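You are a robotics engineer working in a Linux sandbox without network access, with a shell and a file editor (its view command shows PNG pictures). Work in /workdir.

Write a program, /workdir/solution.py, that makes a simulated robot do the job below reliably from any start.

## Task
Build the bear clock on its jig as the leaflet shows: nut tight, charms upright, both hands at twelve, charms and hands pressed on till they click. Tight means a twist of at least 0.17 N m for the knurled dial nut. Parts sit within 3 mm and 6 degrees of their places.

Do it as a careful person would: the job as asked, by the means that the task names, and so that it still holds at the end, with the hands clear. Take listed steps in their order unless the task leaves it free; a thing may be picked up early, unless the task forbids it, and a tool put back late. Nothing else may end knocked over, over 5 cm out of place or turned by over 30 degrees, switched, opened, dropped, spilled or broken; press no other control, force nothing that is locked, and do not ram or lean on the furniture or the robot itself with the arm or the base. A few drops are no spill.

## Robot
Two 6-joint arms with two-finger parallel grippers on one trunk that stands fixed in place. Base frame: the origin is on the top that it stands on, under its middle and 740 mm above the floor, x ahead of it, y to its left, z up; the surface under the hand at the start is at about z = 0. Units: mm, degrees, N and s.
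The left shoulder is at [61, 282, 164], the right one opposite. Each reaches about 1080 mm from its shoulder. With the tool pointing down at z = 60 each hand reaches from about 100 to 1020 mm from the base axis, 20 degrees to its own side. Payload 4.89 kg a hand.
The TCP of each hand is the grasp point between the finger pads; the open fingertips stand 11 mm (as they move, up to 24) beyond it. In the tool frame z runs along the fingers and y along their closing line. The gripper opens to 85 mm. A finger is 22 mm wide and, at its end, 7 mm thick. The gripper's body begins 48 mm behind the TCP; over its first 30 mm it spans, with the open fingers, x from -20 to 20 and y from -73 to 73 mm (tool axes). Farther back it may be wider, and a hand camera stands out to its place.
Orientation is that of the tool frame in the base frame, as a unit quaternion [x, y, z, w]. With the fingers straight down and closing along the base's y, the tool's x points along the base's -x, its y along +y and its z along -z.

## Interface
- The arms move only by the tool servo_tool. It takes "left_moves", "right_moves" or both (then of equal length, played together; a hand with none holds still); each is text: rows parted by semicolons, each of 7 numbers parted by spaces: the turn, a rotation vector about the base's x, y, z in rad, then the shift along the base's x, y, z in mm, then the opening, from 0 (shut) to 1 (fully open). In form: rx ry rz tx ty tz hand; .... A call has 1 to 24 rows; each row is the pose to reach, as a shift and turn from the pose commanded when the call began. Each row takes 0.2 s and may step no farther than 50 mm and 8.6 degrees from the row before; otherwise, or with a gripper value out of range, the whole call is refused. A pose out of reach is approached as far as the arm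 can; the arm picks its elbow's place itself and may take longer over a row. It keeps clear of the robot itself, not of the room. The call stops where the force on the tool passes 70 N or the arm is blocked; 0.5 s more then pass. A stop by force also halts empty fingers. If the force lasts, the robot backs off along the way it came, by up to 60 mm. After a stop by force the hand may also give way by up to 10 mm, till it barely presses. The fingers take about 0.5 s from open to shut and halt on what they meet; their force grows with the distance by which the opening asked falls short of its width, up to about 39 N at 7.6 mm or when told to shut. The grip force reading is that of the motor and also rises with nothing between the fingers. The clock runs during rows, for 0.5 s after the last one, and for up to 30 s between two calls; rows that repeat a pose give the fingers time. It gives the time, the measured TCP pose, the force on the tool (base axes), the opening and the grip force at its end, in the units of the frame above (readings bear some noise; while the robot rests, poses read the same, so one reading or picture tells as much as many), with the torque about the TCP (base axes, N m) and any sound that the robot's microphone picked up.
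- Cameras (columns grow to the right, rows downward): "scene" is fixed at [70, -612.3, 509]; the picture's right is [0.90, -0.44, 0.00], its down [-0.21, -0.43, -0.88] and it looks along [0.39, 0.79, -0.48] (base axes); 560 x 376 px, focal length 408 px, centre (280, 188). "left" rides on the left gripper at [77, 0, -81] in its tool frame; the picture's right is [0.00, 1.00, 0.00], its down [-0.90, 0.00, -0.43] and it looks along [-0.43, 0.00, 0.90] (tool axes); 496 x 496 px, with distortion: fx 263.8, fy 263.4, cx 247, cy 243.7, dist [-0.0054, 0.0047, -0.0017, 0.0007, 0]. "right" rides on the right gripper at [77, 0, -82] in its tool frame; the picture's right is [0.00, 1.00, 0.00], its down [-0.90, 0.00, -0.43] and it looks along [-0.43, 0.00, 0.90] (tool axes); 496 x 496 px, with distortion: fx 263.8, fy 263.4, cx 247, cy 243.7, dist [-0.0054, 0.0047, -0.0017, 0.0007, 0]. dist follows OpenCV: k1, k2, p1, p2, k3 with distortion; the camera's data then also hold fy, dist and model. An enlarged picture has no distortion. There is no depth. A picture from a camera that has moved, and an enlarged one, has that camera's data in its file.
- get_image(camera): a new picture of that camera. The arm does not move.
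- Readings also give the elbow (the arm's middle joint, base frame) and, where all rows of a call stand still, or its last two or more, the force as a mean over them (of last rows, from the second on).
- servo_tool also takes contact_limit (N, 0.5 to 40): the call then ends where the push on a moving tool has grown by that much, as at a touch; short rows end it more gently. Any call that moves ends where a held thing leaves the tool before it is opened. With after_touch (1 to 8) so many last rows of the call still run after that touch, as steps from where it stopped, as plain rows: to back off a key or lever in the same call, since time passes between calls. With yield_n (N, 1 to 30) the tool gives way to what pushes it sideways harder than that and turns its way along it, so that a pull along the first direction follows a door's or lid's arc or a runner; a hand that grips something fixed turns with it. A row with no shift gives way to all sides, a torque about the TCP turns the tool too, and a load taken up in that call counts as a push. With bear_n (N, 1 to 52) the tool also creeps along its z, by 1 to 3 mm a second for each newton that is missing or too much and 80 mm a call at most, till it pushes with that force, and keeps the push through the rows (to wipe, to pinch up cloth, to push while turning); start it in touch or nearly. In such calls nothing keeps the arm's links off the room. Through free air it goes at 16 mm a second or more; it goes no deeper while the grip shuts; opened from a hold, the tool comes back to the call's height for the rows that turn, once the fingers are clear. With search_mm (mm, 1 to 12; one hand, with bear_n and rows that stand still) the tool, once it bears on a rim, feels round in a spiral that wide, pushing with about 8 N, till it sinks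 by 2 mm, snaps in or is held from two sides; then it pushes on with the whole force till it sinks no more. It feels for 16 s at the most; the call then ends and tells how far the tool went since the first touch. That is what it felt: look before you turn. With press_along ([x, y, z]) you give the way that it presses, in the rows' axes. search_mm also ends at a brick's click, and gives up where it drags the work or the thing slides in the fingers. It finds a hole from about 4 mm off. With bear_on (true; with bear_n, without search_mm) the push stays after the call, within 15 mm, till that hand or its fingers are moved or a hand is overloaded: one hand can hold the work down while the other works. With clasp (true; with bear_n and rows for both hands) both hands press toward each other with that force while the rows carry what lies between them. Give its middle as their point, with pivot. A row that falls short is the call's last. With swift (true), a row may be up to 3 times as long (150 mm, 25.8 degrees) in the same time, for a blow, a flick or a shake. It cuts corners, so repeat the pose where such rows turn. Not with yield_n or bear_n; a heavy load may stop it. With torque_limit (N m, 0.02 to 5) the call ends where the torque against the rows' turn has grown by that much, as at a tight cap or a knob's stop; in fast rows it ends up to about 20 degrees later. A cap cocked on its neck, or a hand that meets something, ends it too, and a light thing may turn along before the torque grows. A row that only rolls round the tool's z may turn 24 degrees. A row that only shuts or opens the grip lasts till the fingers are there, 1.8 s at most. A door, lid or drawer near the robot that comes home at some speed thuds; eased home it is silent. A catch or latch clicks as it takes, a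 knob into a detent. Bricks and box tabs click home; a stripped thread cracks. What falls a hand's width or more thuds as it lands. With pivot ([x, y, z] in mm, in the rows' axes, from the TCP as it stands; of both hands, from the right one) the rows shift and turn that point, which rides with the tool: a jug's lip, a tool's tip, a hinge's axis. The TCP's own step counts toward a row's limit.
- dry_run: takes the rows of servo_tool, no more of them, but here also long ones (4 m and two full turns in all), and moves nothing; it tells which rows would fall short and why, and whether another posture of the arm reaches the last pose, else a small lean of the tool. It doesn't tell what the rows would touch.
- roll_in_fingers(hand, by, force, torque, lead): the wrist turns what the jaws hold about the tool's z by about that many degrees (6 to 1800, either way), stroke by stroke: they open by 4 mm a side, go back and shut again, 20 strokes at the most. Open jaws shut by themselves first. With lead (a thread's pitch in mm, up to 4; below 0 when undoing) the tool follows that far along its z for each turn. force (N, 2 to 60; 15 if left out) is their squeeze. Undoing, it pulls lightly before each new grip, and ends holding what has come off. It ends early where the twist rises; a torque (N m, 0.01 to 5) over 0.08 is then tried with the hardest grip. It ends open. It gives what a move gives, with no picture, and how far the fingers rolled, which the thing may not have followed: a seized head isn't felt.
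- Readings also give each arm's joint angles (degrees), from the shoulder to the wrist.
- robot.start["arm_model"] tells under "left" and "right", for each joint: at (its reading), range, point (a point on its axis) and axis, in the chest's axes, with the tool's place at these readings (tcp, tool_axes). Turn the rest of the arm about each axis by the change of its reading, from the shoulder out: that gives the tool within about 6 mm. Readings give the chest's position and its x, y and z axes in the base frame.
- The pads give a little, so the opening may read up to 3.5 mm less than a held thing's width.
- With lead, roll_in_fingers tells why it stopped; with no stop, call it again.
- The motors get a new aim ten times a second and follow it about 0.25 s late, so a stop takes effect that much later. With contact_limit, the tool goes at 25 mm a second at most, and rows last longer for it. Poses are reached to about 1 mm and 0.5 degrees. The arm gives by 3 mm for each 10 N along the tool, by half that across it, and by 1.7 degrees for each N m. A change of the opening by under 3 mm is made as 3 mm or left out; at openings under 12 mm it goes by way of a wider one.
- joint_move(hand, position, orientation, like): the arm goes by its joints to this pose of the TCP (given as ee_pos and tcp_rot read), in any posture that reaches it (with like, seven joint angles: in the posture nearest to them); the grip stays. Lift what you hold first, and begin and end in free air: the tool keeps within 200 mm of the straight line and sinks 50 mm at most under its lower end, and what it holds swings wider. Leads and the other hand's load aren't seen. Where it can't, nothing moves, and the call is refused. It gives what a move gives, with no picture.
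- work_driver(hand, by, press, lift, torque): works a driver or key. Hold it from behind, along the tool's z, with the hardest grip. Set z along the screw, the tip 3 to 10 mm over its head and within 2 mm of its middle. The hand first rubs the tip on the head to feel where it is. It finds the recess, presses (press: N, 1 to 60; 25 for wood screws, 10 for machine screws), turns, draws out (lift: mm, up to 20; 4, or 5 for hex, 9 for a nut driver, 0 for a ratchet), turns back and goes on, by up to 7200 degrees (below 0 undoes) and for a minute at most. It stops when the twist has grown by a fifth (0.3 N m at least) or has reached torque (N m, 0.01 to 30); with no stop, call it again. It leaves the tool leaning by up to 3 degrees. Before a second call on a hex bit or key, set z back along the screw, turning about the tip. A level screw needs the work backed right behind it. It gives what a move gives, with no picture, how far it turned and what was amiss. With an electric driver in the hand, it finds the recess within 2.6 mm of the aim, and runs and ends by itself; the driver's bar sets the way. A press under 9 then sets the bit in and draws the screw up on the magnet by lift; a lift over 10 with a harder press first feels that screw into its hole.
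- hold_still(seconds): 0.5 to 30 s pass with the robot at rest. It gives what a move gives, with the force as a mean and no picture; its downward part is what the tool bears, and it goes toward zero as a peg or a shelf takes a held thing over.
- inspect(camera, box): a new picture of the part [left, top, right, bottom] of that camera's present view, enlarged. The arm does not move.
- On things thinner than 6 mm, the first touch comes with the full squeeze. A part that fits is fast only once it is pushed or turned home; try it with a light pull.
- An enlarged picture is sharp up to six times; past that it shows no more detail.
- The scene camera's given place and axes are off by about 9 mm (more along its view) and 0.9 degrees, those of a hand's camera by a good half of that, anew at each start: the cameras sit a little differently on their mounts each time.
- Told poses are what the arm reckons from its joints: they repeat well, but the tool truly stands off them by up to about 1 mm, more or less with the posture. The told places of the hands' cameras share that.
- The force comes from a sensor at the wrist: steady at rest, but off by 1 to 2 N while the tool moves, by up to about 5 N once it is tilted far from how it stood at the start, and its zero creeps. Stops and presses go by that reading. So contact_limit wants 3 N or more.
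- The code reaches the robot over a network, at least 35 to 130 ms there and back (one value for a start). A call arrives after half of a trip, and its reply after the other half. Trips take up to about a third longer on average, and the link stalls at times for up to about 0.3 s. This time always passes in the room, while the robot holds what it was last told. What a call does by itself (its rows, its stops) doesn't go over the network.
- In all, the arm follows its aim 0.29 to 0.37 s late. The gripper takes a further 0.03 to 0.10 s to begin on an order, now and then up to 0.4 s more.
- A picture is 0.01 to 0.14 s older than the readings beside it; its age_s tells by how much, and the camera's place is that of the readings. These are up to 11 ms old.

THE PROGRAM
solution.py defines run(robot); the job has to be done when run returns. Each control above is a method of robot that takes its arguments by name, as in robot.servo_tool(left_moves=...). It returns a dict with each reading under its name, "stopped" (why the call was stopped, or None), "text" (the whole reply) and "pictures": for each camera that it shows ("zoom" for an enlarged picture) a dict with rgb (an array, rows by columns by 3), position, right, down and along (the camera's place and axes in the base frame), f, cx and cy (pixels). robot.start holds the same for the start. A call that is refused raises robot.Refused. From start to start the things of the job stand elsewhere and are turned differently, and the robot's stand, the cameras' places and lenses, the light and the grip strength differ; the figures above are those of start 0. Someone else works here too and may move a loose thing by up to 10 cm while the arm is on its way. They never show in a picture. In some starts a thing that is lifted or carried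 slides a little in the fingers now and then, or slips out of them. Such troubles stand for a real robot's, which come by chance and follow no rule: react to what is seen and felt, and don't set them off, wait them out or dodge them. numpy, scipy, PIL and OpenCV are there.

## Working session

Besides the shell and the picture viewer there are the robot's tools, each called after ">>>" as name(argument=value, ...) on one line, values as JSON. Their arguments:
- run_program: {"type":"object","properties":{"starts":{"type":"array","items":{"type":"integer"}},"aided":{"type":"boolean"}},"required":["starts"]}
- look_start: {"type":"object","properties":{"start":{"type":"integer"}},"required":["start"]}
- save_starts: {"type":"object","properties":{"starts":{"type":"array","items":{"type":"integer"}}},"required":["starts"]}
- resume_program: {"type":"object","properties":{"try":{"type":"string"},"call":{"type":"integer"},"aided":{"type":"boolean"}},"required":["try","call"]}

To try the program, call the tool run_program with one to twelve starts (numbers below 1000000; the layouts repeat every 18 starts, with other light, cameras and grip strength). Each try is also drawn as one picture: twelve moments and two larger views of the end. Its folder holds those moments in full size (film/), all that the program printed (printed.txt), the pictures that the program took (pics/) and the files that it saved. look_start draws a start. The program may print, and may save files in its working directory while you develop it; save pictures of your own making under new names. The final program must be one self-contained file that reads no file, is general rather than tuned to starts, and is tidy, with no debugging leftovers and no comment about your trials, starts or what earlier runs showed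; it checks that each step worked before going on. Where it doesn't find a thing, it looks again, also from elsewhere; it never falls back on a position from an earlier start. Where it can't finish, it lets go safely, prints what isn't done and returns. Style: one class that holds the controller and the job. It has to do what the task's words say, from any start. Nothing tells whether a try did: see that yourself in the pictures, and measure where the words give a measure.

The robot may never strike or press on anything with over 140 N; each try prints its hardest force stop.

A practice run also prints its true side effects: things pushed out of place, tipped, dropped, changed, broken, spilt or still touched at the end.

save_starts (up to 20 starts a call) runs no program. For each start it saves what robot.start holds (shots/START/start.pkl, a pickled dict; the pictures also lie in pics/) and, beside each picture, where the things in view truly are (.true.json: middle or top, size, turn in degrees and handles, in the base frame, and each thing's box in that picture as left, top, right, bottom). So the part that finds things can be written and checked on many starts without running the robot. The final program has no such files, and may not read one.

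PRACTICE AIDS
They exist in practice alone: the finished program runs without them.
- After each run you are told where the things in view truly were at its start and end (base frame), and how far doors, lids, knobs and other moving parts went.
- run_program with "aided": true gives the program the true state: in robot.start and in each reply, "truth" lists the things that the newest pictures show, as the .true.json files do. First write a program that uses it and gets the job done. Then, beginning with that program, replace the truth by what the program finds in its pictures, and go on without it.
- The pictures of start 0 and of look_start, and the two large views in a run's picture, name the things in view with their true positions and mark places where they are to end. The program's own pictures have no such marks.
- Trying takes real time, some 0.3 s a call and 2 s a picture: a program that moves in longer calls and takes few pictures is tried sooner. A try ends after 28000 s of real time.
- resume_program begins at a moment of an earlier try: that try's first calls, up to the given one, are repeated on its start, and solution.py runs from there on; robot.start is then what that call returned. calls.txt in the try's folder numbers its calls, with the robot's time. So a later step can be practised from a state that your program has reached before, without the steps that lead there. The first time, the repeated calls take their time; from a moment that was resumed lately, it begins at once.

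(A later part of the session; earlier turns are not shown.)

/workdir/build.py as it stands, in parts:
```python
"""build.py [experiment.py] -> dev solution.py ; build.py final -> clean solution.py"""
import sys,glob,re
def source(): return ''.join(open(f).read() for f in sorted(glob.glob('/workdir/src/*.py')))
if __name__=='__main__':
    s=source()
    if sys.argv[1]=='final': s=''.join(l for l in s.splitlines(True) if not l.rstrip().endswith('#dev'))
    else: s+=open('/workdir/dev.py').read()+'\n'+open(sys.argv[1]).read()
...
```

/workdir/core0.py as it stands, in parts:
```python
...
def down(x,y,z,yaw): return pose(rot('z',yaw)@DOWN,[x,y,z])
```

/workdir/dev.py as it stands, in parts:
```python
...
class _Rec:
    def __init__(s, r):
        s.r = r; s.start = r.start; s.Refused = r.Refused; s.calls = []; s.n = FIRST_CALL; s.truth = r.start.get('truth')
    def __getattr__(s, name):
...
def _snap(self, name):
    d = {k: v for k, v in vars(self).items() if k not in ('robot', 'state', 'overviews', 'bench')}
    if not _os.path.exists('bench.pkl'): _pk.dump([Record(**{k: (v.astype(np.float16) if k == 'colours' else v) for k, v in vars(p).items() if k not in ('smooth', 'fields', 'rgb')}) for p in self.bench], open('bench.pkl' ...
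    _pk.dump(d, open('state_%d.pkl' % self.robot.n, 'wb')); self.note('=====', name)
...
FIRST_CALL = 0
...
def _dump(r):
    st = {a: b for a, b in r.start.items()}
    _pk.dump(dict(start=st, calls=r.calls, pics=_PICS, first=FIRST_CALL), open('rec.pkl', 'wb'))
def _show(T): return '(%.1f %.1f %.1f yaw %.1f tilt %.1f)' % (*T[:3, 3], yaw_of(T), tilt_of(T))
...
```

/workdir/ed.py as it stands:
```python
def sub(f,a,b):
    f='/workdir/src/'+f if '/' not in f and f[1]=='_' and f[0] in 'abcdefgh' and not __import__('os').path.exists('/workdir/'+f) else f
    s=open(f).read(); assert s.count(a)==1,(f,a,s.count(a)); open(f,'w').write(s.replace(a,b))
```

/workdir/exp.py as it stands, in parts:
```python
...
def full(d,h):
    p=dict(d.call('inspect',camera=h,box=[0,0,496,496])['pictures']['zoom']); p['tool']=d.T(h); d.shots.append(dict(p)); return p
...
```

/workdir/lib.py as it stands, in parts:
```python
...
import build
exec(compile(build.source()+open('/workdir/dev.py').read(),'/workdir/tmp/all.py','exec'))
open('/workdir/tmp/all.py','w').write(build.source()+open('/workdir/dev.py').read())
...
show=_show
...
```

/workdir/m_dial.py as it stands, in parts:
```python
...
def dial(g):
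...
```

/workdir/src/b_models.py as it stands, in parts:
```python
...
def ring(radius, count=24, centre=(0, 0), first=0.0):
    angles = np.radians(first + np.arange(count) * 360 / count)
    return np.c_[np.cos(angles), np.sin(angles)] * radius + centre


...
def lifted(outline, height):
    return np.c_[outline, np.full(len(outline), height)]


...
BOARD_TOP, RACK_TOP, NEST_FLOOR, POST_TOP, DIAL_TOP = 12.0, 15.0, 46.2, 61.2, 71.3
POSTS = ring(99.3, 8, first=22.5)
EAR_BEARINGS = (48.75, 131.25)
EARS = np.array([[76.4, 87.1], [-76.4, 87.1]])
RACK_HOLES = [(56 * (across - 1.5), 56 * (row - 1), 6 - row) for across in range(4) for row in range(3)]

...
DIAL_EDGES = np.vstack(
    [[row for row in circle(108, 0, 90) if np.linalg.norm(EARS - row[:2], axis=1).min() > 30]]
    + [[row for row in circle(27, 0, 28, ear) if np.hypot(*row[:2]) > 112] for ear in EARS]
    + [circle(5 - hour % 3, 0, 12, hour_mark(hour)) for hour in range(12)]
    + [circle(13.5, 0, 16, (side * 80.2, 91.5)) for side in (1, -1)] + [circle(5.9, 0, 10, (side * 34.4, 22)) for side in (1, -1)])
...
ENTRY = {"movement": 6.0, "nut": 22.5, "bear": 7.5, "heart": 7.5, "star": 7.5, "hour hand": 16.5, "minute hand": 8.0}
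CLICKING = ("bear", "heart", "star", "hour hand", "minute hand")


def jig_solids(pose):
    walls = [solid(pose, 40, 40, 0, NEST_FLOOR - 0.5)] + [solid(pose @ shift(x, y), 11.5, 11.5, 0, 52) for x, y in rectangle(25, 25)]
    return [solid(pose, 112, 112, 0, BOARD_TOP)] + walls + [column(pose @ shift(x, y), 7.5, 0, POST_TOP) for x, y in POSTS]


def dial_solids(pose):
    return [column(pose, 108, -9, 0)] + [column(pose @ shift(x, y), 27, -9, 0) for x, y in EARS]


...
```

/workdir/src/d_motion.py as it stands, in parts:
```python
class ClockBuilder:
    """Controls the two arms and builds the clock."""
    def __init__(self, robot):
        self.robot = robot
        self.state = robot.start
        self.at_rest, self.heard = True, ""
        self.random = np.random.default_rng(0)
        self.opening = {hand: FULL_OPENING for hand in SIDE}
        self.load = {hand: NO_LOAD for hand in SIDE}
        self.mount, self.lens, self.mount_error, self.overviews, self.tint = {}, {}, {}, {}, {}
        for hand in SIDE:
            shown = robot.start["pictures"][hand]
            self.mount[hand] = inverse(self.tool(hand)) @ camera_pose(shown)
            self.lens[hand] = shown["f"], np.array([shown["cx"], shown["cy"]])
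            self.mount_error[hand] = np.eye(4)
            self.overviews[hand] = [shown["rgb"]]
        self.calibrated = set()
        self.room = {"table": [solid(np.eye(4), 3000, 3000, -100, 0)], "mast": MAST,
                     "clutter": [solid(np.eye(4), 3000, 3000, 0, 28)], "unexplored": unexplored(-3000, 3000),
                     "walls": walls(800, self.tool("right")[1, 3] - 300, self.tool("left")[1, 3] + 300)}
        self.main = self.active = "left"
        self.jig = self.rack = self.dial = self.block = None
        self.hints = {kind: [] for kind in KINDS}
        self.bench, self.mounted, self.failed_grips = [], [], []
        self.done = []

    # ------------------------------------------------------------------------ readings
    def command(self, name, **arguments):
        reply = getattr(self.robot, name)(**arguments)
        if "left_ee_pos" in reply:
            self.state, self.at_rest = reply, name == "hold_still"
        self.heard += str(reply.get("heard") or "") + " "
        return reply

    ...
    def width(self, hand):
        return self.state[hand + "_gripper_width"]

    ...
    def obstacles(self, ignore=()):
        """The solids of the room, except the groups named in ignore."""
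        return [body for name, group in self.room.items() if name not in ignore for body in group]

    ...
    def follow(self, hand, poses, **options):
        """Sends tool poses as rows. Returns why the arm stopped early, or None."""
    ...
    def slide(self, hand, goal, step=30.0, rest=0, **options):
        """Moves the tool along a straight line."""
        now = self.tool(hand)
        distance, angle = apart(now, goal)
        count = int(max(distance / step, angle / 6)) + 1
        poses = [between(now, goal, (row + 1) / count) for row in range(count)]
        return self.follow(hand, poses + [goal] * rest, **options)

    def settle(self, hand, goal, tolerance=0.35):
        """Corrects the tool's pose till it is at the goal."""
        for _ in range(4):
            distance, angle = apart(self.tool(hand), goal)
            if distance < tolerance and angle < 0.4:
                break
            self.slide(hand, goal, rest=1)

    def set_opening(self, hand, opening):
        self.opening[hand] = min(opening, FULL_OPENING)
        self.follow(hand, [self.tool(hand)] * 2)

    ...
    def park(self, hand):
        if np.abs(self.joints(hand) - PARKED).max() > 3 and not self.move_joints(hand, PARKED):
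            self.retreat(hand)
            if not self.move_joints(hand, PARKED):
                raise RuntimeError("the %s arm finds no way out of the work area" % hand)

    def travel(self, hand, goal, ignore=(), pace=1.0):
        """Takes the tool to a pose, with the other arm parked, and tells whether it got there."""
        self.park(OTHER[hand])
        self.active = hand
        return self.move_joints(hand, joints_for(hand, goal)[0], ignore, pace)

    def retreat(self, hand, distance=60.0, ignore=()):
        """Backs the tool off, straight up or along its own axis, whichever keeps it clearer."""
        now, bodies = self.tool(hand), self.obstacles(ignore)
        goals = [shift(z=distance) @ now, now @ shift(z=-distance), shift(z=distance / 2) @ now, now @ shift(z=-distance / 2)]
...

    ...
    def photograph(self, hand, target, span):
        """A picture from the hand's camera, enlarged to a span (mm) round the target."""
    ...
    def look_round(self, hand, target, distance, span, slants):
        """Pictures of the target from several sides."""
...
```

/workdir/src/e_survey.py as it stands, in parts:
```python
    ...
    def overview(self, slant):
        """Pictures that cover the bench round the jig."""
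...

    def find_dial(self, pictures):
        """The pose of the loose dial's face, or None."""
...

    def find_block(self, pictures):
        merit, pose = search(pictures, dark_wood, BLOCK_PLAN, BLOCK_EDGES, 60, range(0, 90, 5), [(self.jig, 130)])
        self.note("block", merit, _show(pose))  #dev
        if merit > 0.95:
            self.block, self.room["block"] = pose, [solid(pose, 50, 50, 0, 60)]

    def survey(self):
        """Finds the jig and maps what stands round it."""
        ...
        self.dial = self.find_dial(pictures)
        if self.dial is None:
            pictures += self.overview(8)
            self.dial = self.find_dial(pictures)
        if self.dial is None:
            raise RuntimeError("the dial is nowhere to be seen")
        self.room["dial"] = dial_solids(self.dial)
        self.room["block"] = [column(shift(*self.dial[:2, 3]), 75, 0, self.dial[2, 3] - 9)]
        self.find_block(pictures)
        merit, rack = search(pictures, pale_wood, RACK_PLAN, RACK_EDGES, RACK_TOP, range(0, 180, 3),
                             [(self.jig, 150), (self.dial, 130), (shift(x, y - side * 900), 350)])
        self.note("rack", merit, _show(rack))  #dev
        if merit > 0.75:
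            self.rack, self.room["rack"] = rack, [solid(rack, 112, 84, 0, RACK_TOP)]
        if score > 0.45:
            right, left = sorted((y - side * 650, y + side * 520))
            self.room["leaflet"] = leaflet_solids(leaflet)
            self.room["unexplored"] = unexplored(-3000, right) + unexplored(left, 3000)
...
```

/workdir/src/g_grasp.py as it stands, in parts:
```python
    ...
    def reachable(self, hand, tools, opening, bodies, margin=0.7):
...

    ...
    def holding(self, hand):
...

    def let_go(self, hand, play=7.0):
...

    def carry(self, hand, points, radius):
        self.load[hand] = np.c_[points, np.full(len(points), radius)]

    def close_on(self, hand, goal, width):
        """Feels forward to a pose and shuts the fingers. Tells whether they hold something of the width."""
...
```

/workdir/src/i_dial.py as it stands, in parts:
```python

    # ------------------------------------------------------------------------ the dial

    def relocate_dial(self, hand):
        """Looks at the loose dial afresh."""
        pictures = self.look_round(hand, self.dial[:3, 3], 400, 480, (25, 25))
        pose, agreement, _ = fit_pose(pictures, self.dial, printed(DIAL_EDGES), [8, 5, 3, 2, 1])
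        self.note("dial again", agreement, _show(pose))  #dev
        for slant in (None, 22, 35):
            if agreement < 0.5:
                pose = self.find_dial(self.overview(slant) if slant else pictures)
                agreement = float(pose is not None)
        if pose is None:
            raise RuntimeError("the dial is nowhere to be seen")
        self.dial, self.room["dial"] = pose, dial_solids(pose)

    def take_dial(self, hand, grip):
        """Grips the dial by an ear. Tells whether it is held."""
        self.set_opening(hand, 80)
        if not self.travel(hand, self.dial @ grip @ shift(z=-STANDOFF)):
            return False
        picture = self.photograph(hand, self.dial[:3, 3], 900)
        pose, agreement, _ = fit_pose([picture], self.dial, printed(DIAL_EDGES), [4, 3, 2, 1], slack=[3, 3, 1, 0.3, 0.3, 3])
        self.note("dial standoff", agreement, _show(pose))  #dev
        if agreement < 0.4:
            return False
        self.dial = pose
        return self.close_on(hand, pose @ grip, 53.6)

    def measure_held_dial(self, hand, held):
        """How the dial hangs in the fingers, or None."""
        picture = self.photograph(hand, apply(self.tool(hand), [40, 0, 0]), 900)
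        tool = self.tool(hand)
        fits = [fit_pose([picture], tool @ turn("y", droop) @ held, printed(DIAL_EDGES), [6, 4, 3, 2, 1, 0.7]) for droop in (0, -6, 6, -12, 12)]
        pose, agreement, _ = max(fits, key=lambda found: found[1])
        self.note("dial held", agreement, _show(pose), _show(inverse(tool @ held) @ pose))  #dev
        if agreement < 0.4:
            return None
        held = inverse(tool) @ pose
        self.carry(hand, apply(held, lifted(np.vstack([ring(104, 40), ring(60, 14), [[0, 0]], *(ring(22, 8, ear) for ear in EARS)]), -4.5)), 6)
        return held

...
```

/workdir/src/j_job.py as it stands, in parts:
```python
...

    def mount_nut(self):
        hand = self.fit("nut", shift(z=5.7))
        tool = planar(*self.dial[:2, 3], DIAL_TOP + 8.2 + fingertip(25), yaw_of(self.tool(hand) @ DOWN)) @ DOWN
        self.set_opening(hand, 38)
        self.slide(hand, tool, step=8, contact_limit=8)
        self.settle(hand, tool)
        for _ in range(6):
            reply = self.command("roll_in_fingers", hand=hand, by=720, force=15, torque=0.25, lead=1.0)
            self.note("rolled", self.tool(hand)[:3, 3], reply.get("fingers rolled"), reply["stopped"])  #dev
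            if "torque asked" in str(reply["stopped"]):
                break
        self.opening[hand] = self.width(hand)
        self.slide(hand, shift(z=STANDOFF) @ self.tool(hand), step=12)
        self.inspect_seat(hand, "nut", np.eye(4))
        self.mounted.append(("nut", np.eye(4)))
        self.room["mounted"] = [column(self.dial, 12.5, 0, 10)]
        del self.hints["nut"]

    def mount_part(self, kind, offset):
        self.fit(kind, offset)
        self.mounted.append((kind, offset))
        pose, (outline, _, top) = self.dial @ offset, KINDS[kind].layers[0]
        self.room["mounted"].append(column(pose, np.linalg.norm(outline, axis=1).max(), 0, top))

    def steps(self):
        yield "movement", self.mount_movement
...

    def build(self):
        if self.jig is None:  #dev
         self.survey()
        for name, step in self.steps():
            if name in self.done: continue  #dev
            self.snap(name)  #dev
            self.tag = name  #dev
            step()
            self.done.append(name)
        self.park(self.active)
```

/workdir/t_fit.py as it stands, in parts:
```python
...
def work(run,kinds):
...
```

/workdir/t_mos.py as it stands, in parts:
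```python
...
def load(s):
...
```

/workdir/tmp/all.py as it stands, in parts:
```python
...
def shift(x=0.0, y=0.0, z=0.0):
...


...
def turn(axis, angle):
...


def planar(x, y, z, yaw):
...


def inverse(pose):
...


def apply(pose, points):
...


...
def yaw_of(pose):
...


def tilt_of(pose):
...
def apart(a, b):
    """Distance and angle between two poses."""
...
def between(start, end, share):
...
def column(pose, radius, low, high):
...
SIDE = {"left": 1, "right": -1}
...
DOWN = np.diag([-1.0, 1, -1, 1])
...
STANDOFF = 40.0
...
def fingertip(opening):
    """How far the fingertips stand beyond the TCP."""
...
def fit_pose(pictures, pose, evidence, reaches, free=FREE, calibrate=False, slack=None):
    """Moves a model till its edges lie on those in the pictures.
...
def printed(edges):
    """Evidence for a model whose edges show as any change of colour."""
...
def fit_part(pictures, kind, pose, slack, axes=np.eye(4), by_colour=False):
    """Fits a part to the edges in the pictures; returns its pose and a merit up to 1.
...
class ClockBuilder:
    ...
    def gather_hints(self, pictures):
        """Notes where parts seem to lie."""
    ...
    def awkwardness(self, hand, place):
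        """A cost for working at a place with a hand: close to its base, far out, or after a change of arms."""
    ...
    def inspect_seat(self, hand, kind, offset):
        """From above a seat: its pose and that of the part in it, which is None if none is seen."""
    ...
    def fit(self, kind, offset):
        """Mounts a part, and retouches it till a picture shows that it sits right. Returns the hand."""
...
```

View /workdir/tmp/a.png

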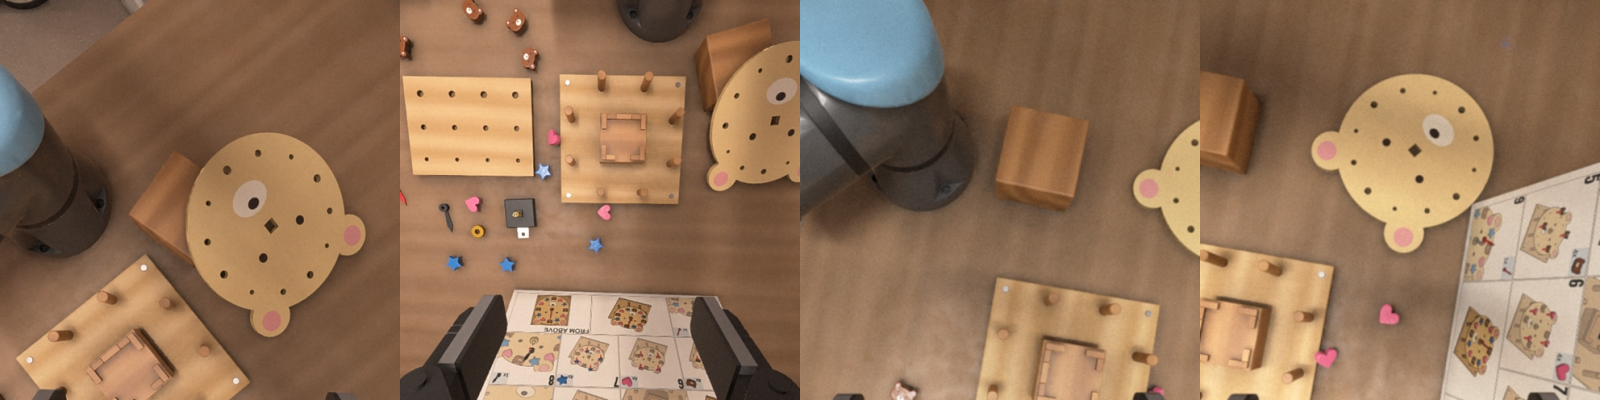

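```bash
cd /workdir && cp -r src tmp/src_021 && python3 - <<'E'
from ed import sub
sub('src/b_models.py','''EAR_BEARINGS = (48.75, 131.25)
EARS = np.array([[76.4, 87.1], [-76.4, 87.1]])
''','''EAR_POSES = [turn("z", bearing) @ shift(115.9, 0, -4.5) for bearing in (48.75, 131.25)]
EARS = np.array([ear[:2, 3] for ear in EAR_POSES])
EAR_WIDTH = 54.0
DIAL_POINTS = lifted(np.vstack([ring(104, 40), ring(60, 14), [[0, 0]], *(ring(22, 8, ear) for ear in EARS)]), -4.5)
''')
sub('src/b_models.py','''def jig_solids(pose):''','''def ear_grips():
    """Ways to grip the dial across an ear, the best first.

    In a deep grip the rim rests on the edges of the fingers. A dial that lies flat allows only a
    shallow grip, in which it swings as on a hinge.
    """
    return [Record(ear=ear, hinged=bite < 5,
                   pose=ear @ turn("y", pitch) @ shift(outward) @ turn("z", flip) @ DOWN @ shift(z=bite - fingertip(EAR_WIDTH)))
            for pitch, outward, bite in ((25, 2.1, 13.5), (12, 0.1, 13.0), (0, -1.4, 12.0), (0, 3.6, 4.3))
            for flip in (0, 180) for ear in EAR_POSES]


def at_ear(grip, change):
    """A change that is given in the frame of the gripped ear, as one of the dial."""
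    return grip.ear @ change @ inverse(grip.ear)


# Ways of the ear of a dial that swings: up from lying, about the far rim; and down from hanging to
# above its seat, with its back on the far posts.
RAISING = [shift(*apply(turn("y", -angle), [224, 0, 0]) - [224, 0, 0]) for angle in range(4, 89, 4)]
LAYING = [shift(-245, 0, 255), shift(-240, 0, 190)] + [shift(*apply(turn("y", -angle), [215.5 - angle / 3.65, 0, 4.5]) - [217.4, 0, 5.6])
                                                      for angle in range(88, 27, -4)]


def jig_solids(pose):''')
open('src/i_dial.py','w').write('''
    # ------------------------------------------------------------------------ the dial

    def relocate_dial(self):
        """Looks at the dial afresh, first where it is thought to be."""
        hand = min(self.calibrated, key=lambda hand: self.awkwardness(hand, self.dial[:3, 3]) + 3 * (hand != self.active))
        pictures = self.look_round(hand, self.dial[:3, 3], 400, 480, (25, 25))
        pose, agreement, _ = fit_pose(pictures, self.dial, printed(DIAL_EDGES), [8, 5, 3, 2, 1])
        self.note("dial again", agreement, _show(pose))  #dev
        for slant in (None, 22, 35):
            if agreement < 0.55:
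                pictures += self.overview(slant) if slant else []
                pose = self.find_dial(pictures)
                agreement = float(pose is not None)
        if pose is None:
            raise RuntimeError("the dial is nowhere to be seen")
        self.dial, self.room["dial"] = pose, dial_solids(pose)
        if self.block is None and (tilt_of(pose) > 5 or pose[2, 3] < 60):
            self.find_block(pictures + self.bench)

    def sight_spindle(self):
        """The dial's seat, from how the movement lies in its nest."""
        nest = self.jig @ shift(z=NEST_FLOOR)
        pictures = self.look_round(self.main, apply(nest, [0, 0, 20]), 240, 170, (28, 28))
        pose, merit = fit_part(pictures, "movement", nest, (2, 2, 1, 0.02, 0.02, 2))
        self.note("spindle", merit, _show(inverse(nest) @ pose))  #dev
        if merit < 0.35:
            raise RuntimeError("the movement is no longer in its nest")
        return planar(*pose[:2, 3], DIAL_TOP, yaw_of(pose))

    def lifting_way(self, grip, tool):
        """Tool poses that take the gripped dial into the air."""
        if not grip.hinged:
            return [shift(z=rise) @ tool for rise in np.linspace(6, max(60, 150 - self.dial[2, 3]), 14)]
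        ear = self.dial @ grip.ear
        upright = planar(*ear[:3, 3], yaw_of(ear))
        way = [between(ear, upright, min(1, index / 8)) for index in range(len(RAISING))]
        way = [shift(*upright[:3, :3] @ step[:3, 3]) @ pose @ inverse(ear) @ tool for pose, step in zip(way, RAISING)]
        return way + [shift(z=rise) @ way[-1] for rise in range(10, 91, 16)]

    def dial_grips(self, seat):
        """The hands and grips with which the dial can be taken and seated, the best first."""
        bodies, round_seat = self.obstacles(("clutter", "dial")), self.obstacles(("clutter", "dial", "jig", "spindle"))
        for grip, hand in product(ear_grips(), sorted(self.calibrated, key=lambda hand: hand != self.main)):
            tool = shift(z=2.5 * grip.hinged) @ self.dial @ grip.pose
            steps = LAYING[::2] if grip.hinged else [shift(z=80)]
            if (self.reachable(hand, [tool, *self.lifting_way(grip, tool)[::3]], EAR_WIDTH, bodies)
                    and self.reachable(hand, [tool, tool @ shift(z=-STANDOFF)], 80, bodies)
                    and self.reachable(hand, [seat @ at_ear(grip, step) @ grip.pose for step in [*steps, np.eye(4)]], 70, round_seat)):
                self.note("dial grip", hand, grip.hinged, _show(grip.pose @ DOWN))  #dev
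                yield hand, grip

    def take_dial(self, hand, grip):
        """From the stand-off, checks that the dial is still there and lifts it. Tells whether it is held."""
        picture = self.photograph(hand, self.dial[:3, 3], 900)
        pose, agreement, _ = fit_pose([picture], self.dial, printed(DIAL_EDGES), [4, 3, 2, 1], slack=[3, 3, 1, 0.3, 0.3, 3])
        self.note("dial standoff", agreement, _show(pose))  #dev
        if agreement < 0.4:
            return False
        self.dial = planar(*pose[:2, 3], 9, yaw_of(pose)) if pose[2, 3] < 11.5 and tilt_of(pose) < 1.5 else pose
        if not self.close_on(hand, self.dial @ grip.pose, EAR_WIDTH):
            return False
        self.follow(hand, self.lifting_way(grip, self.tool(hand)))
        self.room["dial"] = []
        return self.holding(hand)

    def measure_dial(self, hand, held):
        """How the dial sits in the fingers; as it was thought to, if the picture does not tell."""
        picture = self.photograph(hand, apply(self.tool(hand), [40, 0, 0]), 900)
        tool = self.tool(hand)
        fits = [fit_pose([picture], tool @ turn("y", droop) @ held, printed(DIAL_EDGES), [6, 4, 3, 2, 1, 0.7])
                for droop in (0, -6, 6, -12, 12, -19, 19)]
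        pose, agreement, _ = max(fits, key=lambda found: found[1])
        self.note("dial held", agreement, _show(pose), _show(inverse(tool @ held) @ pose))  #dev
        return inverse(tool) @ pose if agreement > 0.4 else held

    def carry_dial(self, hand, grip, seat):
        """Carries the lifted dial to above the spindle. Returns how it is held, or None if it does not get there."""
        if grip.hinged:
            way = [seat @ at_ear(grip, step) @ grip.pose for step in LAYING]
            self.carry(hand, apply(inverse(grip.pose) @ at_ear(grip, turn("y", -88)), DIAL_POINTS), 8)
            there = self.travel(hand, way[0], pace=0.5) and not self.slide(hand, way[1], step=12) and not self.follow(hand, way[2:])
            held = inverse(grip.pose) @ at_ear(grip, turn("y", -28))
        else:
            held = self.measure_dial(hand, inverse(grip.pose))
            self.carry(hand, apply(held, DIAL_POINTS), 6)
            there = self.travel(hand, shift(z=70) @ seat @ inverse(held), pace=0.5)
        return held if there and self.holding(hand) else None

    def lower_dial(self, hand, grip, seat, held):
        """Threads the dial over the spindle and on to the boss, measuring it on the way. Tells whether it is down."""
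        def tool_at(height):
            return seat @ at_ear(grip, shift(-0.0013 * height ** 2 * grip.hinged, 0, height)) @ inverse(level)

        def swung(height):
            return level @ at_ear(grip, turn("y", -grip.hinged * height / 3.8))

        top = 92 if grip.hinged else 48
        for heights in ([top], [top], np.arange(top, 20, -3), np.arange(20, -1, -2)):
            held = self.measure_dial(hand, held)
            swing = np.degrees(np.arcsin((self.tool(hand) @ held @ grip.ear)[2, 0])) * grip.hinged
            level = held @ at_ear(grip, turn("y", swing))
            if not self.holding(hand) or apart(self.tool(hand), tool_at(heights[0]))[0] > (45 if heights[0] == top else 12):
                return False
            self.slide(hand, tool_at(heights[0]), step=6, rest=1)
            self.follow(hand, [tool_at(height) for height in [*heights, heights[-1]]], contact_limit=8)
            held = swung(heights[-1])
        for radius in (1.0, 2.0, 3.0, None):
            proud = (self.tool(hand) @ self.measure_dial(hand, held))[2, 3] - DIAL_TOP
            if radius is None or not 2.5 < proud < 10:
                return proud < 2.5
            self.note("WIGGLE", radius)  #dev
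            self.follow(hand, [seat @ planar(x, y, 0, radius * (-1) ** (step // 3)) @ inverse(level)
                               for step, (x, y) in enumerate(ring(radius, 18))] + [tool_at(0)] * 2)

    def seat_dial(self, hand, grip, seat):
        """Puts the lifted dial on the movement and lets go."""
        held = self.carry_dial(hand, grip, seat)
        above = self.tool(hand)
        for _ in range(3 * (held is not None)):
            if self.lower_dial(hand, grip, seat, held) or not self.holding(hand):
                break
            self.note("DIAL RETRY")  #dev
            self.slide(hand, above, step=6)
        else:
            self.lower_till_borne(hand)
        self.dial = seat if held is not None else planar(*(above @ inverse(grip.pose))[:2, 3], 30, 0)
        self.let_go(hand, 16)
        self.slide(hand, self.tool(hand) @ shift(z=-STANDOFF - 10), step=10)

    def mount_dial(self):
        origin, seat = self.dial[:3, 3], self.sight_spindle()
        for _ in range(9):
            self.relocate_dial()
            distance, angle = apart(self.dial, seat)
            if distance < 3 and angle < 4:
                self.dial = planar(*self.dial[:2, 3], DIAL_TOP, yaw_of(self.dial))
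                self.gather_hints(self.look_round(self.main, [*origin[:2], 20], 420, 520, (25,)))
                return
            for hand, grip in self.dial_grips(seat):
                self.set_opening(hand, 80)
                if self.travel(hand, self.dial @ grip.pose @ shift(z=-STANDOFF)):
                    if self.take_dial(hand, grip):
                        self.seat_dial(hand, grip, seat)
                    break
        raise RuntimeError("the dial does not go on to the movement")
''')
sub('src/g_grasp.py','''    def carry(self, hand, points, radius):''','''    def lower_till_borne(self, hand):
        """Lowers what the hand holds till something bears it."""
        if self.holding(hand):
            now = self.tool(hand)
            self.slide(hand, shift(z=fingertip(0) - now[2, 3]) @ now, step=4, contact_limit=4)

    def carry(self, hand, points, radius):''')
sub('src/e_survey.py','if merit > 0.95:','if merit > 0.7:')
sub('src/e_survey.py','''        self.find_block(pictures)
''','''        if tilt_of(self.dial) > 5 or self.dial[2, 3] < 60:
            self.find_block(pictures)
''')
s=open('src/j_job.py').read()
a=s.index('    def mount_nut'); b=s.index('    def mount_part')
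s=s[:a]+'''    def mount_nut(self):
        """Sets the nut on the thread and runs it down till it is tight on the dial."""
        hand = self.fit("nut", shift(z=THREAD))
        yaw, proud, tight = yaw_of(self.tool(hand) @ DOWN), THREAD, False
        for _ in range(10):
            tool = planar(*self.dial[:2, 3], DIAL_TOP + max(3.5, proud + 2.2) + fingertip(25), yaw) @ DOWN
            self.set_opening(hand, 38)
            self.slide(hand, tool, step=8, contact_limit=8)
            self.settle(hand, tool)
            reply = self.command("roll_in_fingers", hand=hand, by=-360 if tight else 720, force=15, torque=NUT_TORQUE, lead=1 - 2 * tight)
            self.note("rolled", self.tool(hand)[:3, 3], reply.get("fingers rolled"), reply["stopped"])  #dev
            self.opening[hand] = self.width(hand)
            tight, proud = "torque asked" in str(reply["stopped"]) and not tight, proud - 2
            if tight:
                self.slide(hand, shift(z=STANDOFF) @ tool, step=12)
                _, pose = self.inspect_seat(hand, "nut", np.eye(4))
                proud = THREAD if pose is None else pose[2, 3] - DIAL_TOP
                if proud < 2:
                    self.mounted.append(("nut", np.eye(4)))
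                    self.room["mounted"] = [column(self.dial, 12.5, 0, 10)]
                    del self.hints["nut"]
                    return
        raise RuntimeError("the nut does not come tight")

'''+s[b:]
a=s.index('    def build')
s=s[:a]+'''    def clear_away(self):
        """Lets go of whatever a hand still holds, and takes the hands away from the work."""
        hand = self.active
        if self.holding(hand):
            self.lower_till_borne(hand)
            self.let_go(hand)
            self.retreat(hand)
        self.park(hand)

    def build(self):
        """Does the job step by step and prints how it went."""
        steps = list(self.steps())
        if self.done: steps = steps[len(self.done):]  #dev
        try:
            if self.jig is None: self.survey()  #dev
            self.survey()  #final
            while steps:
                self.snap(steps[0][0]); self.tag = steps[0][0]  #dev
                steps[0][1]()
                self.done.append(steps[0][0])  #dev
                steps.pop(0)
            print("The clock is built.")
        except (RuntimeError, self.robot.Refused) as trouble:
            print("Stopped, as %s. Not done: %s." % (trouble, ", ".join(name for name, _ in steps)))
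        try:
            self.clear_away()
        except (RuntimeError, self.robot.Refused) as trouble:
            print("The hand stays where it is, as %s." % trouble)


def run(robot):
    ClockBuilder(robot).build()
'''
open('src/j_job.py','w').write(s)
sub('src/b_models.py','''CLICKING = (''','''THREAD, NUT_TORQUE = 5.7, 0.25
CLICKING = (''')
sub('src/d_motion.py','''        self.done = []
''','''        self.done = []  #dev
''')
sub('build.py','''def source(): return ''.join(open(f).read() for f in sorted(glob.glob('/workdir/src/*.py')))''','''def source(final=False):
    L=''.join(open(f).read() for f in sorted(glob.glob('/workdir/src/*.py'))).splitlines(True)
    return ''.join(l.replace('  #final','') for l in L if not l.rstrip().endswith('#dev' if final else '#final'))''')
sub('build.py','''s=''.join(l for l in s.splitlines(True) if not l.rstrip().endswith('#dev'))''','s=source(True)')
E
cat > e_job.py <<'E'
def experiment(r):
    import glob
    b=ClockBuilder(r); b.tag='survey'
    if r.start['clock']>0:
        for f in sorted(glob.glob('/workdir/runs/*/log.txt'),reverse=True):
            hit=[l.split() for l in open(f) if '=====' in l and abs(float(l.split()[1])-r.start['clock'])<0.06]
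            d=_os.path.dirname(f)
            if hit and (not RESUME or RESUME in d):
                st=_pk.load(open('%s/state_%s.pkl'%(d,hit[0][0]),'rb'))
                if 'where' in st and np.abs(st.pop('where')-r.start[st['active']+'_ee_pos']).max()>1: continue
                vars(b).update(st); b.bench=_pk.load(open(d+'/bench.pkl','rb')); r.n=r.first=int(hit[0][0]); print('from',d,hit[0]); break
        else: print('no state',r.start['clock']); return
        b.at_rest=False
        b.overviews={h:[np.full((64,64,3),np.exp([4.8+b.tint[h][0],4.8,4.8-b.tint[h][1]])-4,np.float32).repeat(40,0).repeat(40,1)] if h in b.tint else b.overviews[h] for h in SIDE}
    if UNTIL:
        every=list(b.steps()); b.steps=lambda: every[:UNTIL]
    b.build()
    print('done',len(b.done),'clock',b.state['clock'])
RESUME=None; UNTIL=0
E
cat > job.sh <<'E'
#!/bin/bash
# job.sh [until [run]] : dev build of the job (first <until> steps); resumes find their state by the clock
cd /workdir; cp e_job.py tmp/e.py
echo "UNTIL=${1:-0}; RESUME='$2'" >> tmp/e.py
python3 build.py tmp/e.py
E
python3 - <<'E'
from ed import sub
sub('/workdir/dev.py',"s.n = FIRST_CALL;","s.n = s.first = 0;")
sub('/workdir/dev.py',"first=FIRST_CALL","first=r.first")
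sub('/workdir/dev.py',"not in ('robot', 'state', 'overviews', 'bench')}","not in ('robot', 'state', 'overviews', 'bench', 'steps')}; d['where'] = self.tool(self.active)[:3, 3]")
E
./job.sh 2; python3 - <<'E'
from lib import *
for s in LAYING: print(s[:3,3].round(1),end=' ')
print(RAISING[-1][:3,3])
for g in ear_grips()[::4]: print(show(inverse(g.ear)@g.pose@DOWN))
E
```

```text
1848 lines
[-245.    0.  255.] [-240.    0.  190.] [-215.2    0.   185.8] [-201.8    0.   186.3] [-188.2    0.   185.8] [-174.7    0.   184.4] [-161.2    0.   182. ] [-147.8    0.   178.6] [-134.7    0.   174.3] [-121.8    0.   169. ] [-109.2    0.   162.9] [-97.    0.  155.8] [-85.3   0.  147.8] [-74.2   0.  139. ] [-63.6   0.  129.3] [-53.7   0.  118.9] [-44.5   0.  107.8] [-36.    0.   95.9] [-216.18    0.    223.86]
(4.6 0.0 5.0 yaw 0.0 tilt 25.0)
(1.5 0.0 6.8 yaw 0.0 tilt 12.0)
(-1.4 0.0 8.0 yaw 0.0 tilt 0.0)
(3.6 0.0 15.7 yaw 0.0 tilt 0.0)
```

>>> run_program(starts=[3,8,0,21])

```text
start 3: the program ran to its end; ended at 234 s after 146 calls; force stops 0; side effects: none; picture: runs/023_start3/film.png
truly, at the start (base frame, mm): clock movement middle [582.0, -278.0, 27.0], turned 148.0 degrees; bear dial middle [496.0, 447.0, 5.0], turned 141.0 degrees; knurled dial nut middle [433.0, -30.0, 5.0], turned -98.0 degrees; pegged bear middle [96.0, 96.0, 9.0], turned -20.0 degrees; pegged bear middle [233.0, -104.0, 16.0], turned -84.0 degrees; pegged bear middle [235.0, -160.0, 16.0], turned -95.0 degrees; pegged bear middle [240.0, -253.0, 10.0], turned -4.0 degrees; pegged heart middle [93.0, -37.0, 9.0], turned -152.0 degrees; pegged heart middle [426.0, 148.0, 8.0], turned 31.0 degrees; pegged heart middle [500.0, 217.0, 9.0], turned -42.0 degrees; pegged heart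 middle [322.0, -259.0, 9.0], turned -142.0 degrees; pegged star middle [469.0, 50.0, 9.0], turned -84.0 degrees; pegged star middle [555.0, -68.0, 9.0], turned -32.0 degrees; pegged star middle [127.0, -124.0, 9.0], turned 130.0 degrees; pegged star middle [265.0, -6.0, 8.0], turned 36.0 degrees; hour hand middle [490.0, -53.0, 5.0], turned 38.0 degrees
truly, at the end (base frame, mm): clock movement middle [316.0, 160.0, 73.0], turned -90.0 degrees; bear dial middle [308.0, 160.0, 67.0], turned -90.0 degrees; knurled dial nut middle [433.0, -30.0, 5.0], turned -98.0 degrees; pegged bear middle [96.0, 96.0, 9.0], turned -20.0 degrees; pegged bear middle [233.0, -104.0, 16.0], turned -84.0 degrees; pegged bear middle [235.0, -160.0, 16.0], turned -95.0 degrees; pegged bear middle [240.0, -253.0, 10.0], turned -4.0 degrees; pegged heart middle [93.0, -37.0, 9.0], turned -152.0 degrees; pegged heart middle [426.0, 148.0, 8.0], turned 31.0 degrees; pegged heart middle [500.0, 217.0, 9.0], turned -42.0 degrees; pegged heart middle [322.0, -259.0, 9.0], turned -142.0 degrees; pegged star middle [469.0, 50.0, 9.0], turned -84.0 degrees; pegged star middle [555.0, -68.0, 9.0], turned -32.0 degrees; pegged star middle [127.0, -124.0, 9.0], turned 130.0 degrees; pegged star middle [265.0, -6.0, 8.0], turned 36.0 degrees; hour hand middle [490.0, -53.0, 5.0], turned 38.0 degrees
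The clock is built.
done 2 clock 234.2
cpu 12 s

start 8: the program ran to its end; ended at 246 s after 149 calls; force stops 0; side effects: none; picture: runs/023_start8/film.png
truly, at the start (base frame, mm): clock movement middle [450.0, 169.0, 27.0], turned -87.0 degrees; bear dial middle [277.0, 615.0, 46.0], turned -83.0 degrees; knurled dial nut middle [476.0, 82.0, 5.0], turned -106.0 degrees; pegged bear middle [170.0, 197.0, 9.0], turned -14.0 degrees; pegged bear middle [113.0, 176.0, 9.0], turned 142.0 degrees; pegged bear middle [97.0, 103.0, 9.0], turned 42.0 degrees; pegged bear middle [153.0, -24.0, 9.0], turned -13.0 degrees; pegged heart middle [302.0, 237.0, 8.0], turned 37.0 degrees; pegged heart middle [435.0, 329.0, 9.0], turned 2.0 degrees; pegged heart middle [86.0, -42.0, 9.0], turned -85.0 degrees; pegged heart middle [421.0, 78.0, 9.0], turned -19.0 degrees; pegged star middle [540.0, 139.0, 9.0], turned 94.0 degrees; pegged star middle [537.0, 33.0, 9.0], turned 122.0 degrees; pegged star middle [500.0, 312.0, 9.0], turned -151.0 degrees; pegged star middle [359.0, 217.0, 9.0], turned 47.0 degrees; hour hand middle [451.0, 23.0, 5.0], turned -79.0 degrees
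truly, at the end (base frame, mm): clock movement middle [317.0, 359.0, 73.0], turned -90.0 degrees; bear dial middle [309.0, 359.0, 67.0], turned -90.0 degrees; knurled dial nut middle [476.0, 82.0, 5.0], turned -106.0 degrees; pegged bear middle [170.0, 197.0, 9.0], turned -14.0 degrees; pegged bear middle [113.0, 176.0, 9.0], turned 142.0 degrees; pegged bear middle [97.0, 103.0, 9.0], turned 42.0 degrees; pegged bear middle [153.0, -24.0, 9.0], turned -13.0 degrees; pegged heart middle [302.0, 237.0, 8.0], turned 37.0 degrees; pegged heart middle [435.0, 329.0, 9.0], turned 2.0 degrees; pegged heart middle [86.0, -42.0, 9.0], turned -85.0 degrees; pegged heart middle [421.0, 78.0, 9.0], turned -19.0 degrees; pegged star middle [540.0, 139.0, 9.0], turned 94.0 degrees; pegged star middle [537.0, 33.0, 9.0], turned 122.0 degrees; pegged star middle [500.0, 312.0, 9.0], turned -151.0 degrees; pegged star middle [359.0, 217.0, 9.0], turned 47.0 degrees; hour hand middle [451.0, 23.0, 5.0], turned -79.0 degrees
The clock is built.
done 2 clock 246.2
cpu 13 s

start 0: the program ran to its end; ended at 225 s after 140 calls; force stops 0; side effects: none; picture: runs/023_start0/film.png
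truly, at the start (base frame, mm): clock movement middle [503.0, 72.0, 27.0], turned -174.0 degrees; bear dial middle [260.0, 584.0, 65.0], turned -55.0 degrees; knurled dial nut middle [498.0, -43.0, 5.0], turned 157.0 degrees; pegged bear middle [317.0, 94.0, 10.0], turned 116.0 degrees; pegged bear middle [265.0, 8.0, 16.0], turned -95.0 degrees; pegged bear middle [255.0, -47.0, 16.0], turned -107.0 degrees; pegged bear middle [245.0, -102.0, 16.0], turned -94.0 degrees; pegged heart middle [173.0, -59.0, 9.0], turned -31.0 degrees; pegged heart middle [546.0, 238.0, 9.0], turned 2.0 degrees; pegged heart middle [508.0, 159.0, 9.0], turned 92.0 degrees; pegged heart middle [140.0, 166.0, 9.0], turned -167.0 degrees; pegged star middle [274.0, -219.0, 9.0], turned -91.0 degrees; pegged star middle [436.0, 261.0, 9.0], turned 62.0 degrees; pegged star middle [178.0, 59.0, 9.0], turned 38.0 degrees; pegged star middle [324.0, -203.0, 9.0], turned -162.0 degrees; hour hand middle [641.0, -63.0, 5.0], turned -159.0 degrees
truly, at the end (base frame, mm): clock movement middle [316.0, 259.0, 73.0], turned -90.0 degrees; bear dial middle [308.0, 259.0, 67.0], turned -91.0 degrees; knurled dial nut middle [498.0, -43.0, 5.0], turned 157.0 degrees; pegged bear middle [317.0, 94.0, 10.0], turned 116.0 degrees; pegged bear middle [265.0, 8.0, 16.0], turned -95.0 degrees; pegged bear middle [255.0, -47.0, 16.0], turned -107.0 degrees; pegged bear middle [245.0, -102.0, 16.0], turned -94.0 degrees; pegged heart middle [173.0, -59.0, 9.0], turned -31.0 degrees; pegged heart middle [546.0, 238.0, 9.0], turned 2.0 degrees; pegged heart middle [508.0, 159.0, 9.0], turned 92.0 degrees; pegged heart middle [140.0, 166.0, 9.0], turned -167.0 degrees; pegged star middle [274.0, -219.0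, 9.0], turned -91.0 degrees; pegged star middle [436.0, 261.0, 9.0], turned 62.0 degrees; pegged star middle [178.0, 59.0, 9.0], turned 38.0 degrees; pegged star middle [324.0, -203.0, 9.0], turned -162.0 degrees; hour hand middle [641.0, -63.0, 5.0], turned -159.0 degrees
The clock is built.
done 2 clock 224.8
cpu 14 s

start 21: the program ran to its end; ended at 242 s after 146 calls; force stops 0; side effects: none; picture: runs/023_start21/film.png
truly, at the start (base frame, mm): clock movement middle [582.0, -278.0, 27.0], turned 148.0 degrees; bear dial middle [496.0, 447.0, 5.0], turned 141.0 degrees; knurled dial nut middle [433.0, -30.0, 5.0], turned -98.0 degrees; pegged bear middle [96.0, 96.0, 9.0], turned -20.0 degrees; pegged bear middle [233.0, -104.0, 16.0], turned -84.0 degrees; pegged bear middle [235.0, -160.0, 16.0], turned -95.0 degrees; pegged bear middle [240.0, -253.0, 10.0], turned -4.0 degrees; pegged heart middle [93.0, -37.0, 9.0], turned -152.0 degrees; pegged heart middle [426.0, 148.0, 8.0], turned 31.0 degrees; pegged heart middle [500.0, 217.0, 9.0], turned -42.0 degrees; pegged heart middle [322.0, -259.0, 9.0], turned -142.0 degrees; pegged star middle [469.0, 50.0, 9.0], turned -84.0 degrees; pegged star middle [555.0, -68.0, 9.0], turned -32.0 degrees; pegged star middle [127.0, -124.0, 9.0], turned 130.0 degrees; pegged star middle [265.0, -6.0, 8.0], turned 36.0 degrees; hour hand middle [490.0, -53.0, 5.0], turned 38.0 degrees
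truly, at the end (base frame, mm): clock movement middle [315.0, 161.0, 73.0], turned -90.0 degrees; bear dial middle [307.0, 161.0, 67.0], turned -90.0 degrees; knurled dial nut middle [433.0, -30.0, 5.0], turned -98.0 degrees; pegged bear middle [96.0, 96.0, 9.0], turned -20.0 degrees; pegged bear middle [233.0, -104.0, 16.0], turned -84.0 degrees; pegged bear middle [235.0, -160.0, 16.0], turned -95.0 degrees; pegged bear middle [240.0, -253.0, 10.0], turned -4.0 degrees; pegged heart middle [93.0, -37.0, 9.0], turned -152.0 degrees; pegged heart middle [426.0, 148.0, 8.0], turned 31.0 degrees; pegged heart middle [500.0, 217.0, 9.0], turned -42.0 degrees; pegged heart middle [322.0, -259.0, 9.0], turned -142.0 degrees; pegged star middle [469.0, 50.0, 9.0], turned -84.0 degrees; pegged star middle [555.0, -68.0, 9.0], turned -32.0 degrees; pegged star middle [127.0, -124.0, 9.0], turned 130.0 degrees; pegged star middle [265.0, -6.0, 8.0], turned 36.0 degrees; hour hand middle [490.0, -53.0, 5.0], turned 38.0 degrees
The clock is built.
done 2 clock 242.2
cpu 14 s
```

```bash
cd /workdir && for s in 3 8 0 21; do echo S$s; sed -n '/===== dial/,$p' runs/023_start$s/log.txt | grep -v -E "spindle|standoff|=====" | cut -c1-130; done; grep -h " block" runs/023*/log.txt
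```

```text
S3
  98  148.8 dial again 0.98 (499.2 450.3 9.6 yaw 141.0 tilt 0.1)
  98  148.8 dial grip left True (-78.8 89.8 11.2 yaw 131.2 tilt 0.0)
 104  158.3 down [ 0.32 -0.12 -0.06] False
 105  159.8 shut 54.0 54.0
 113  183.4 dial held 0.98 (285.4 146.8 112.7 yaw -91.3 tilt 28.0) (-3.2 -3.5 0.3 yaw -2.0 tilt 0.1)
 117  187.6 dial held 0.97 (304.6 159.2 113.9 yaw -89.7 tilt 24.6) (-0.2 -0.6 -1.4 yaw -0.2 tilt 0.6)
 121  191.2 dial held 0.98 (305.6 159.0 114.6 yaw -89.3 tilt 25.1) (0.0 0.6 -1.2 yaw 0.1 tilt 0.7)
 126  199.9 dial held 0.95 (305.4 162.3 81.8 yaw -90.5 tilt 5.9) (-1.9 -1.2 0.8 yaw -1.0 tilt 0.4)
 130  205.3 dial held 0.92 (307.2 160.6 78.0 yaw -89.6 tilt 3.3) (-1.0 -0.7 5.2 yaw -0.6 tilt 2.7)
 130  205.3 WIGGLE 1.0
 133  211.3 dial held 0.93 (305.6 161.9 71.9 yaw -90.3 tilt 0.3) (-0.6 -1.0 -0.2 yaw -0.6 tilt 0.5)
 141  221.8 dial again 0.95 (306.9 160.9 71.5 yaw -90.2 tilt 0.1)
S8
 105  170.0 dial again 0.98 (275.2 615.4 51.5 yaw -83.6 tilt 19.8)
 105  170.0 block 0.8 (189.4 546.4 0.0 yaw 15.7 tilt 0.0)
 105  170.0 dial grip left True (-78.8 89.8 11.2 yaw 131.2 tilt 0.0)
 111  178.5 down [ 0.54 -0.22 -0.  ] False
 112  180.5 shut 53.8 54.0
 119  199.7 dial held 0.29 (278.3 341.5 131.6 yaw -92.2 tilt 17.3) (-4.9 -2.2 20.4 yaw -1.9 tilt 10.8)
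 123  204.8 dial held 0.93 (297.4 364.4 113.7 yaw -93.8 tilt 24.1) (-6.2 -7.5 -1.1 yaw -4.1 tilt 1.0)
 127  208.4 dial held 0.98 (305.1 357.6 114.0 yaw -89.6 tilt 24.9) (0.1 0.3 -2.4 yaw 0.1 tilt 1.0)
 132  217.4 dial held 0.97 (304.2 360.2 82.7 yaw -90.8 tilt 6.2) (-1.1 -1.2 0.3 yaw -0.8 tilt 1.2)
 136  223.1 dial held 0.95 (305.4 359.7 73.1 yaw -89.9 tilt 1.0) (-0.3 -0.4 1.2 yaw -0.2 tilt 0.9)
 144  234.3 dial again 0.98 (305.8 359.2 71.7 yaw -90.0 tilt 0.1)
S0
  98  161.2 dial again 0.68 (258.2 581.8 70.1 yaw -54.9 tilt 0.1)
  98  161.2 dial grip left False (79.5 90.6 0.5 yaw 48.8 tilt 25.0)
 104  171.5 down [ 0.2  -0.29 -0.01] False
 105  173.5 shut 53.6 54.0
 108  178.1 dial held 0.99 (258.8 580.9 133.0 yaw -54.6 tilt 7.6) (-0.7 -0.0 -16.9 yaw -0.2 tilt 7.8)
 111  184.7 dial held 0.99 (306.5 259.5 140.3 yaw -90.6 tilt 0.6) (-0.2 0.1 -0.9 yaw 0.1 tilt 0.5)
 115  188.9 dial held 0.99 (306.0 259.1 119.6 yaw -90.6 tilt 0.2) (-0.4 0.2 0.1 yaw -0.2 tilt 0.1)
 119  192.6 dial held 0.99 (305.8 259.1 118.4 yaw -90.6 tilt 0.1) (0.1 -0.2 -0.5 yaw 0.0 tilt 0.2)
 123  198.0 dial held 0.98 (306.1 259.8 92.5 yaw -90.6 tilt 0.3) (0.0 -0.3 -0.2 yaw 0.0 tilt 0.2)
 127  203.7 dial held 0.98 (306.5 258.9 71.6 yaw -90.6 tilt 0.3) (-0.2 0.2 -1.0 yaw 0.0 tilt 0.3)
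 135  213.9 dial again 0.67 (306.2 259.1 72.1 yaw -90.5 tilt 0.1)
S21
  98  154.5 dial again 0.79 (499.5 450.4 10.2 yaw 141.1 tilt 0.2)
  98  154.5 block 0.0 (0.0 0.0 0.0 yaw 0.0 tilt 0.0)
  98  154.5 dial grip left True (-78.8 89.8 11.2 yaw 131.2 tilt 0.0)
 104  164.6 down [ 0.66 -0.22  0.44] False
 105  166.1 shut 54.0 54.0
 113  189.9 dial held 0.96 (286.0 147.0 112.5 yaw -90.7 tilt 27.9) (-3.4 -2.8 0.3 yaw -2.2 tilt 0.4)
 117  194.3 dial held 0.97 (304.5 158.7 114.2 yaw -88.6 tilt 24.9) (-0.0 -0.3 -1.6 yaw -0.1 tilt 0.8)
 121  197.9 dial held 0.94 (305.1 159.5 114.3 yaw -88.5 tilt 24.9) (-0.2 -0.0 -1.0 yaw -0.0 tilt 0.6)
 126  206.7 dial held 0.96 (304.4 161.9 82.0 yaw -89.7 tilt 6.0) (-1.4 -1.4 -0.1 yaw -0.9 tilt 0.1)
 130  212.4 dial held 0.93 (307.9 160.8 77.4 yaw -88.6 tilt 3.2) (-1.3 -0.5 6.4 yaw -0.6 tilt 3.2)
 130  212.4 WIGGLE 1.0
 133  218.5 dial held 0.96 (304.8 162.0 71.8 yaw -89.4 tilt 0.1) (-0.4 -0.3 0.3 yaw -0.3 tilt 0.4)
 141  229.6 dial again 0.76 (305.6 161.8 72.1 yaw -89.4 tilt 0.2)
  38   55.8 block 0.0 (0.0 0.0 0.0 yaw 0.0 tilt 0.0)
  98  154.5 block 0.0 (0.0 0.0 0.0 yaw 0.0 tilt 0.0)
  39   55.3 block 1.46 (224.5 430.7 0.0 yaw -2.1 tilt 0.0)
  38   58.3 block 0.0 (0.0 0.0 0.0 yaw 0.0 tilt 0.0)
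 105  170.0 block 0.8 (189.4 546.4 0.0 yaw 15.7 tilt 0.0)
```

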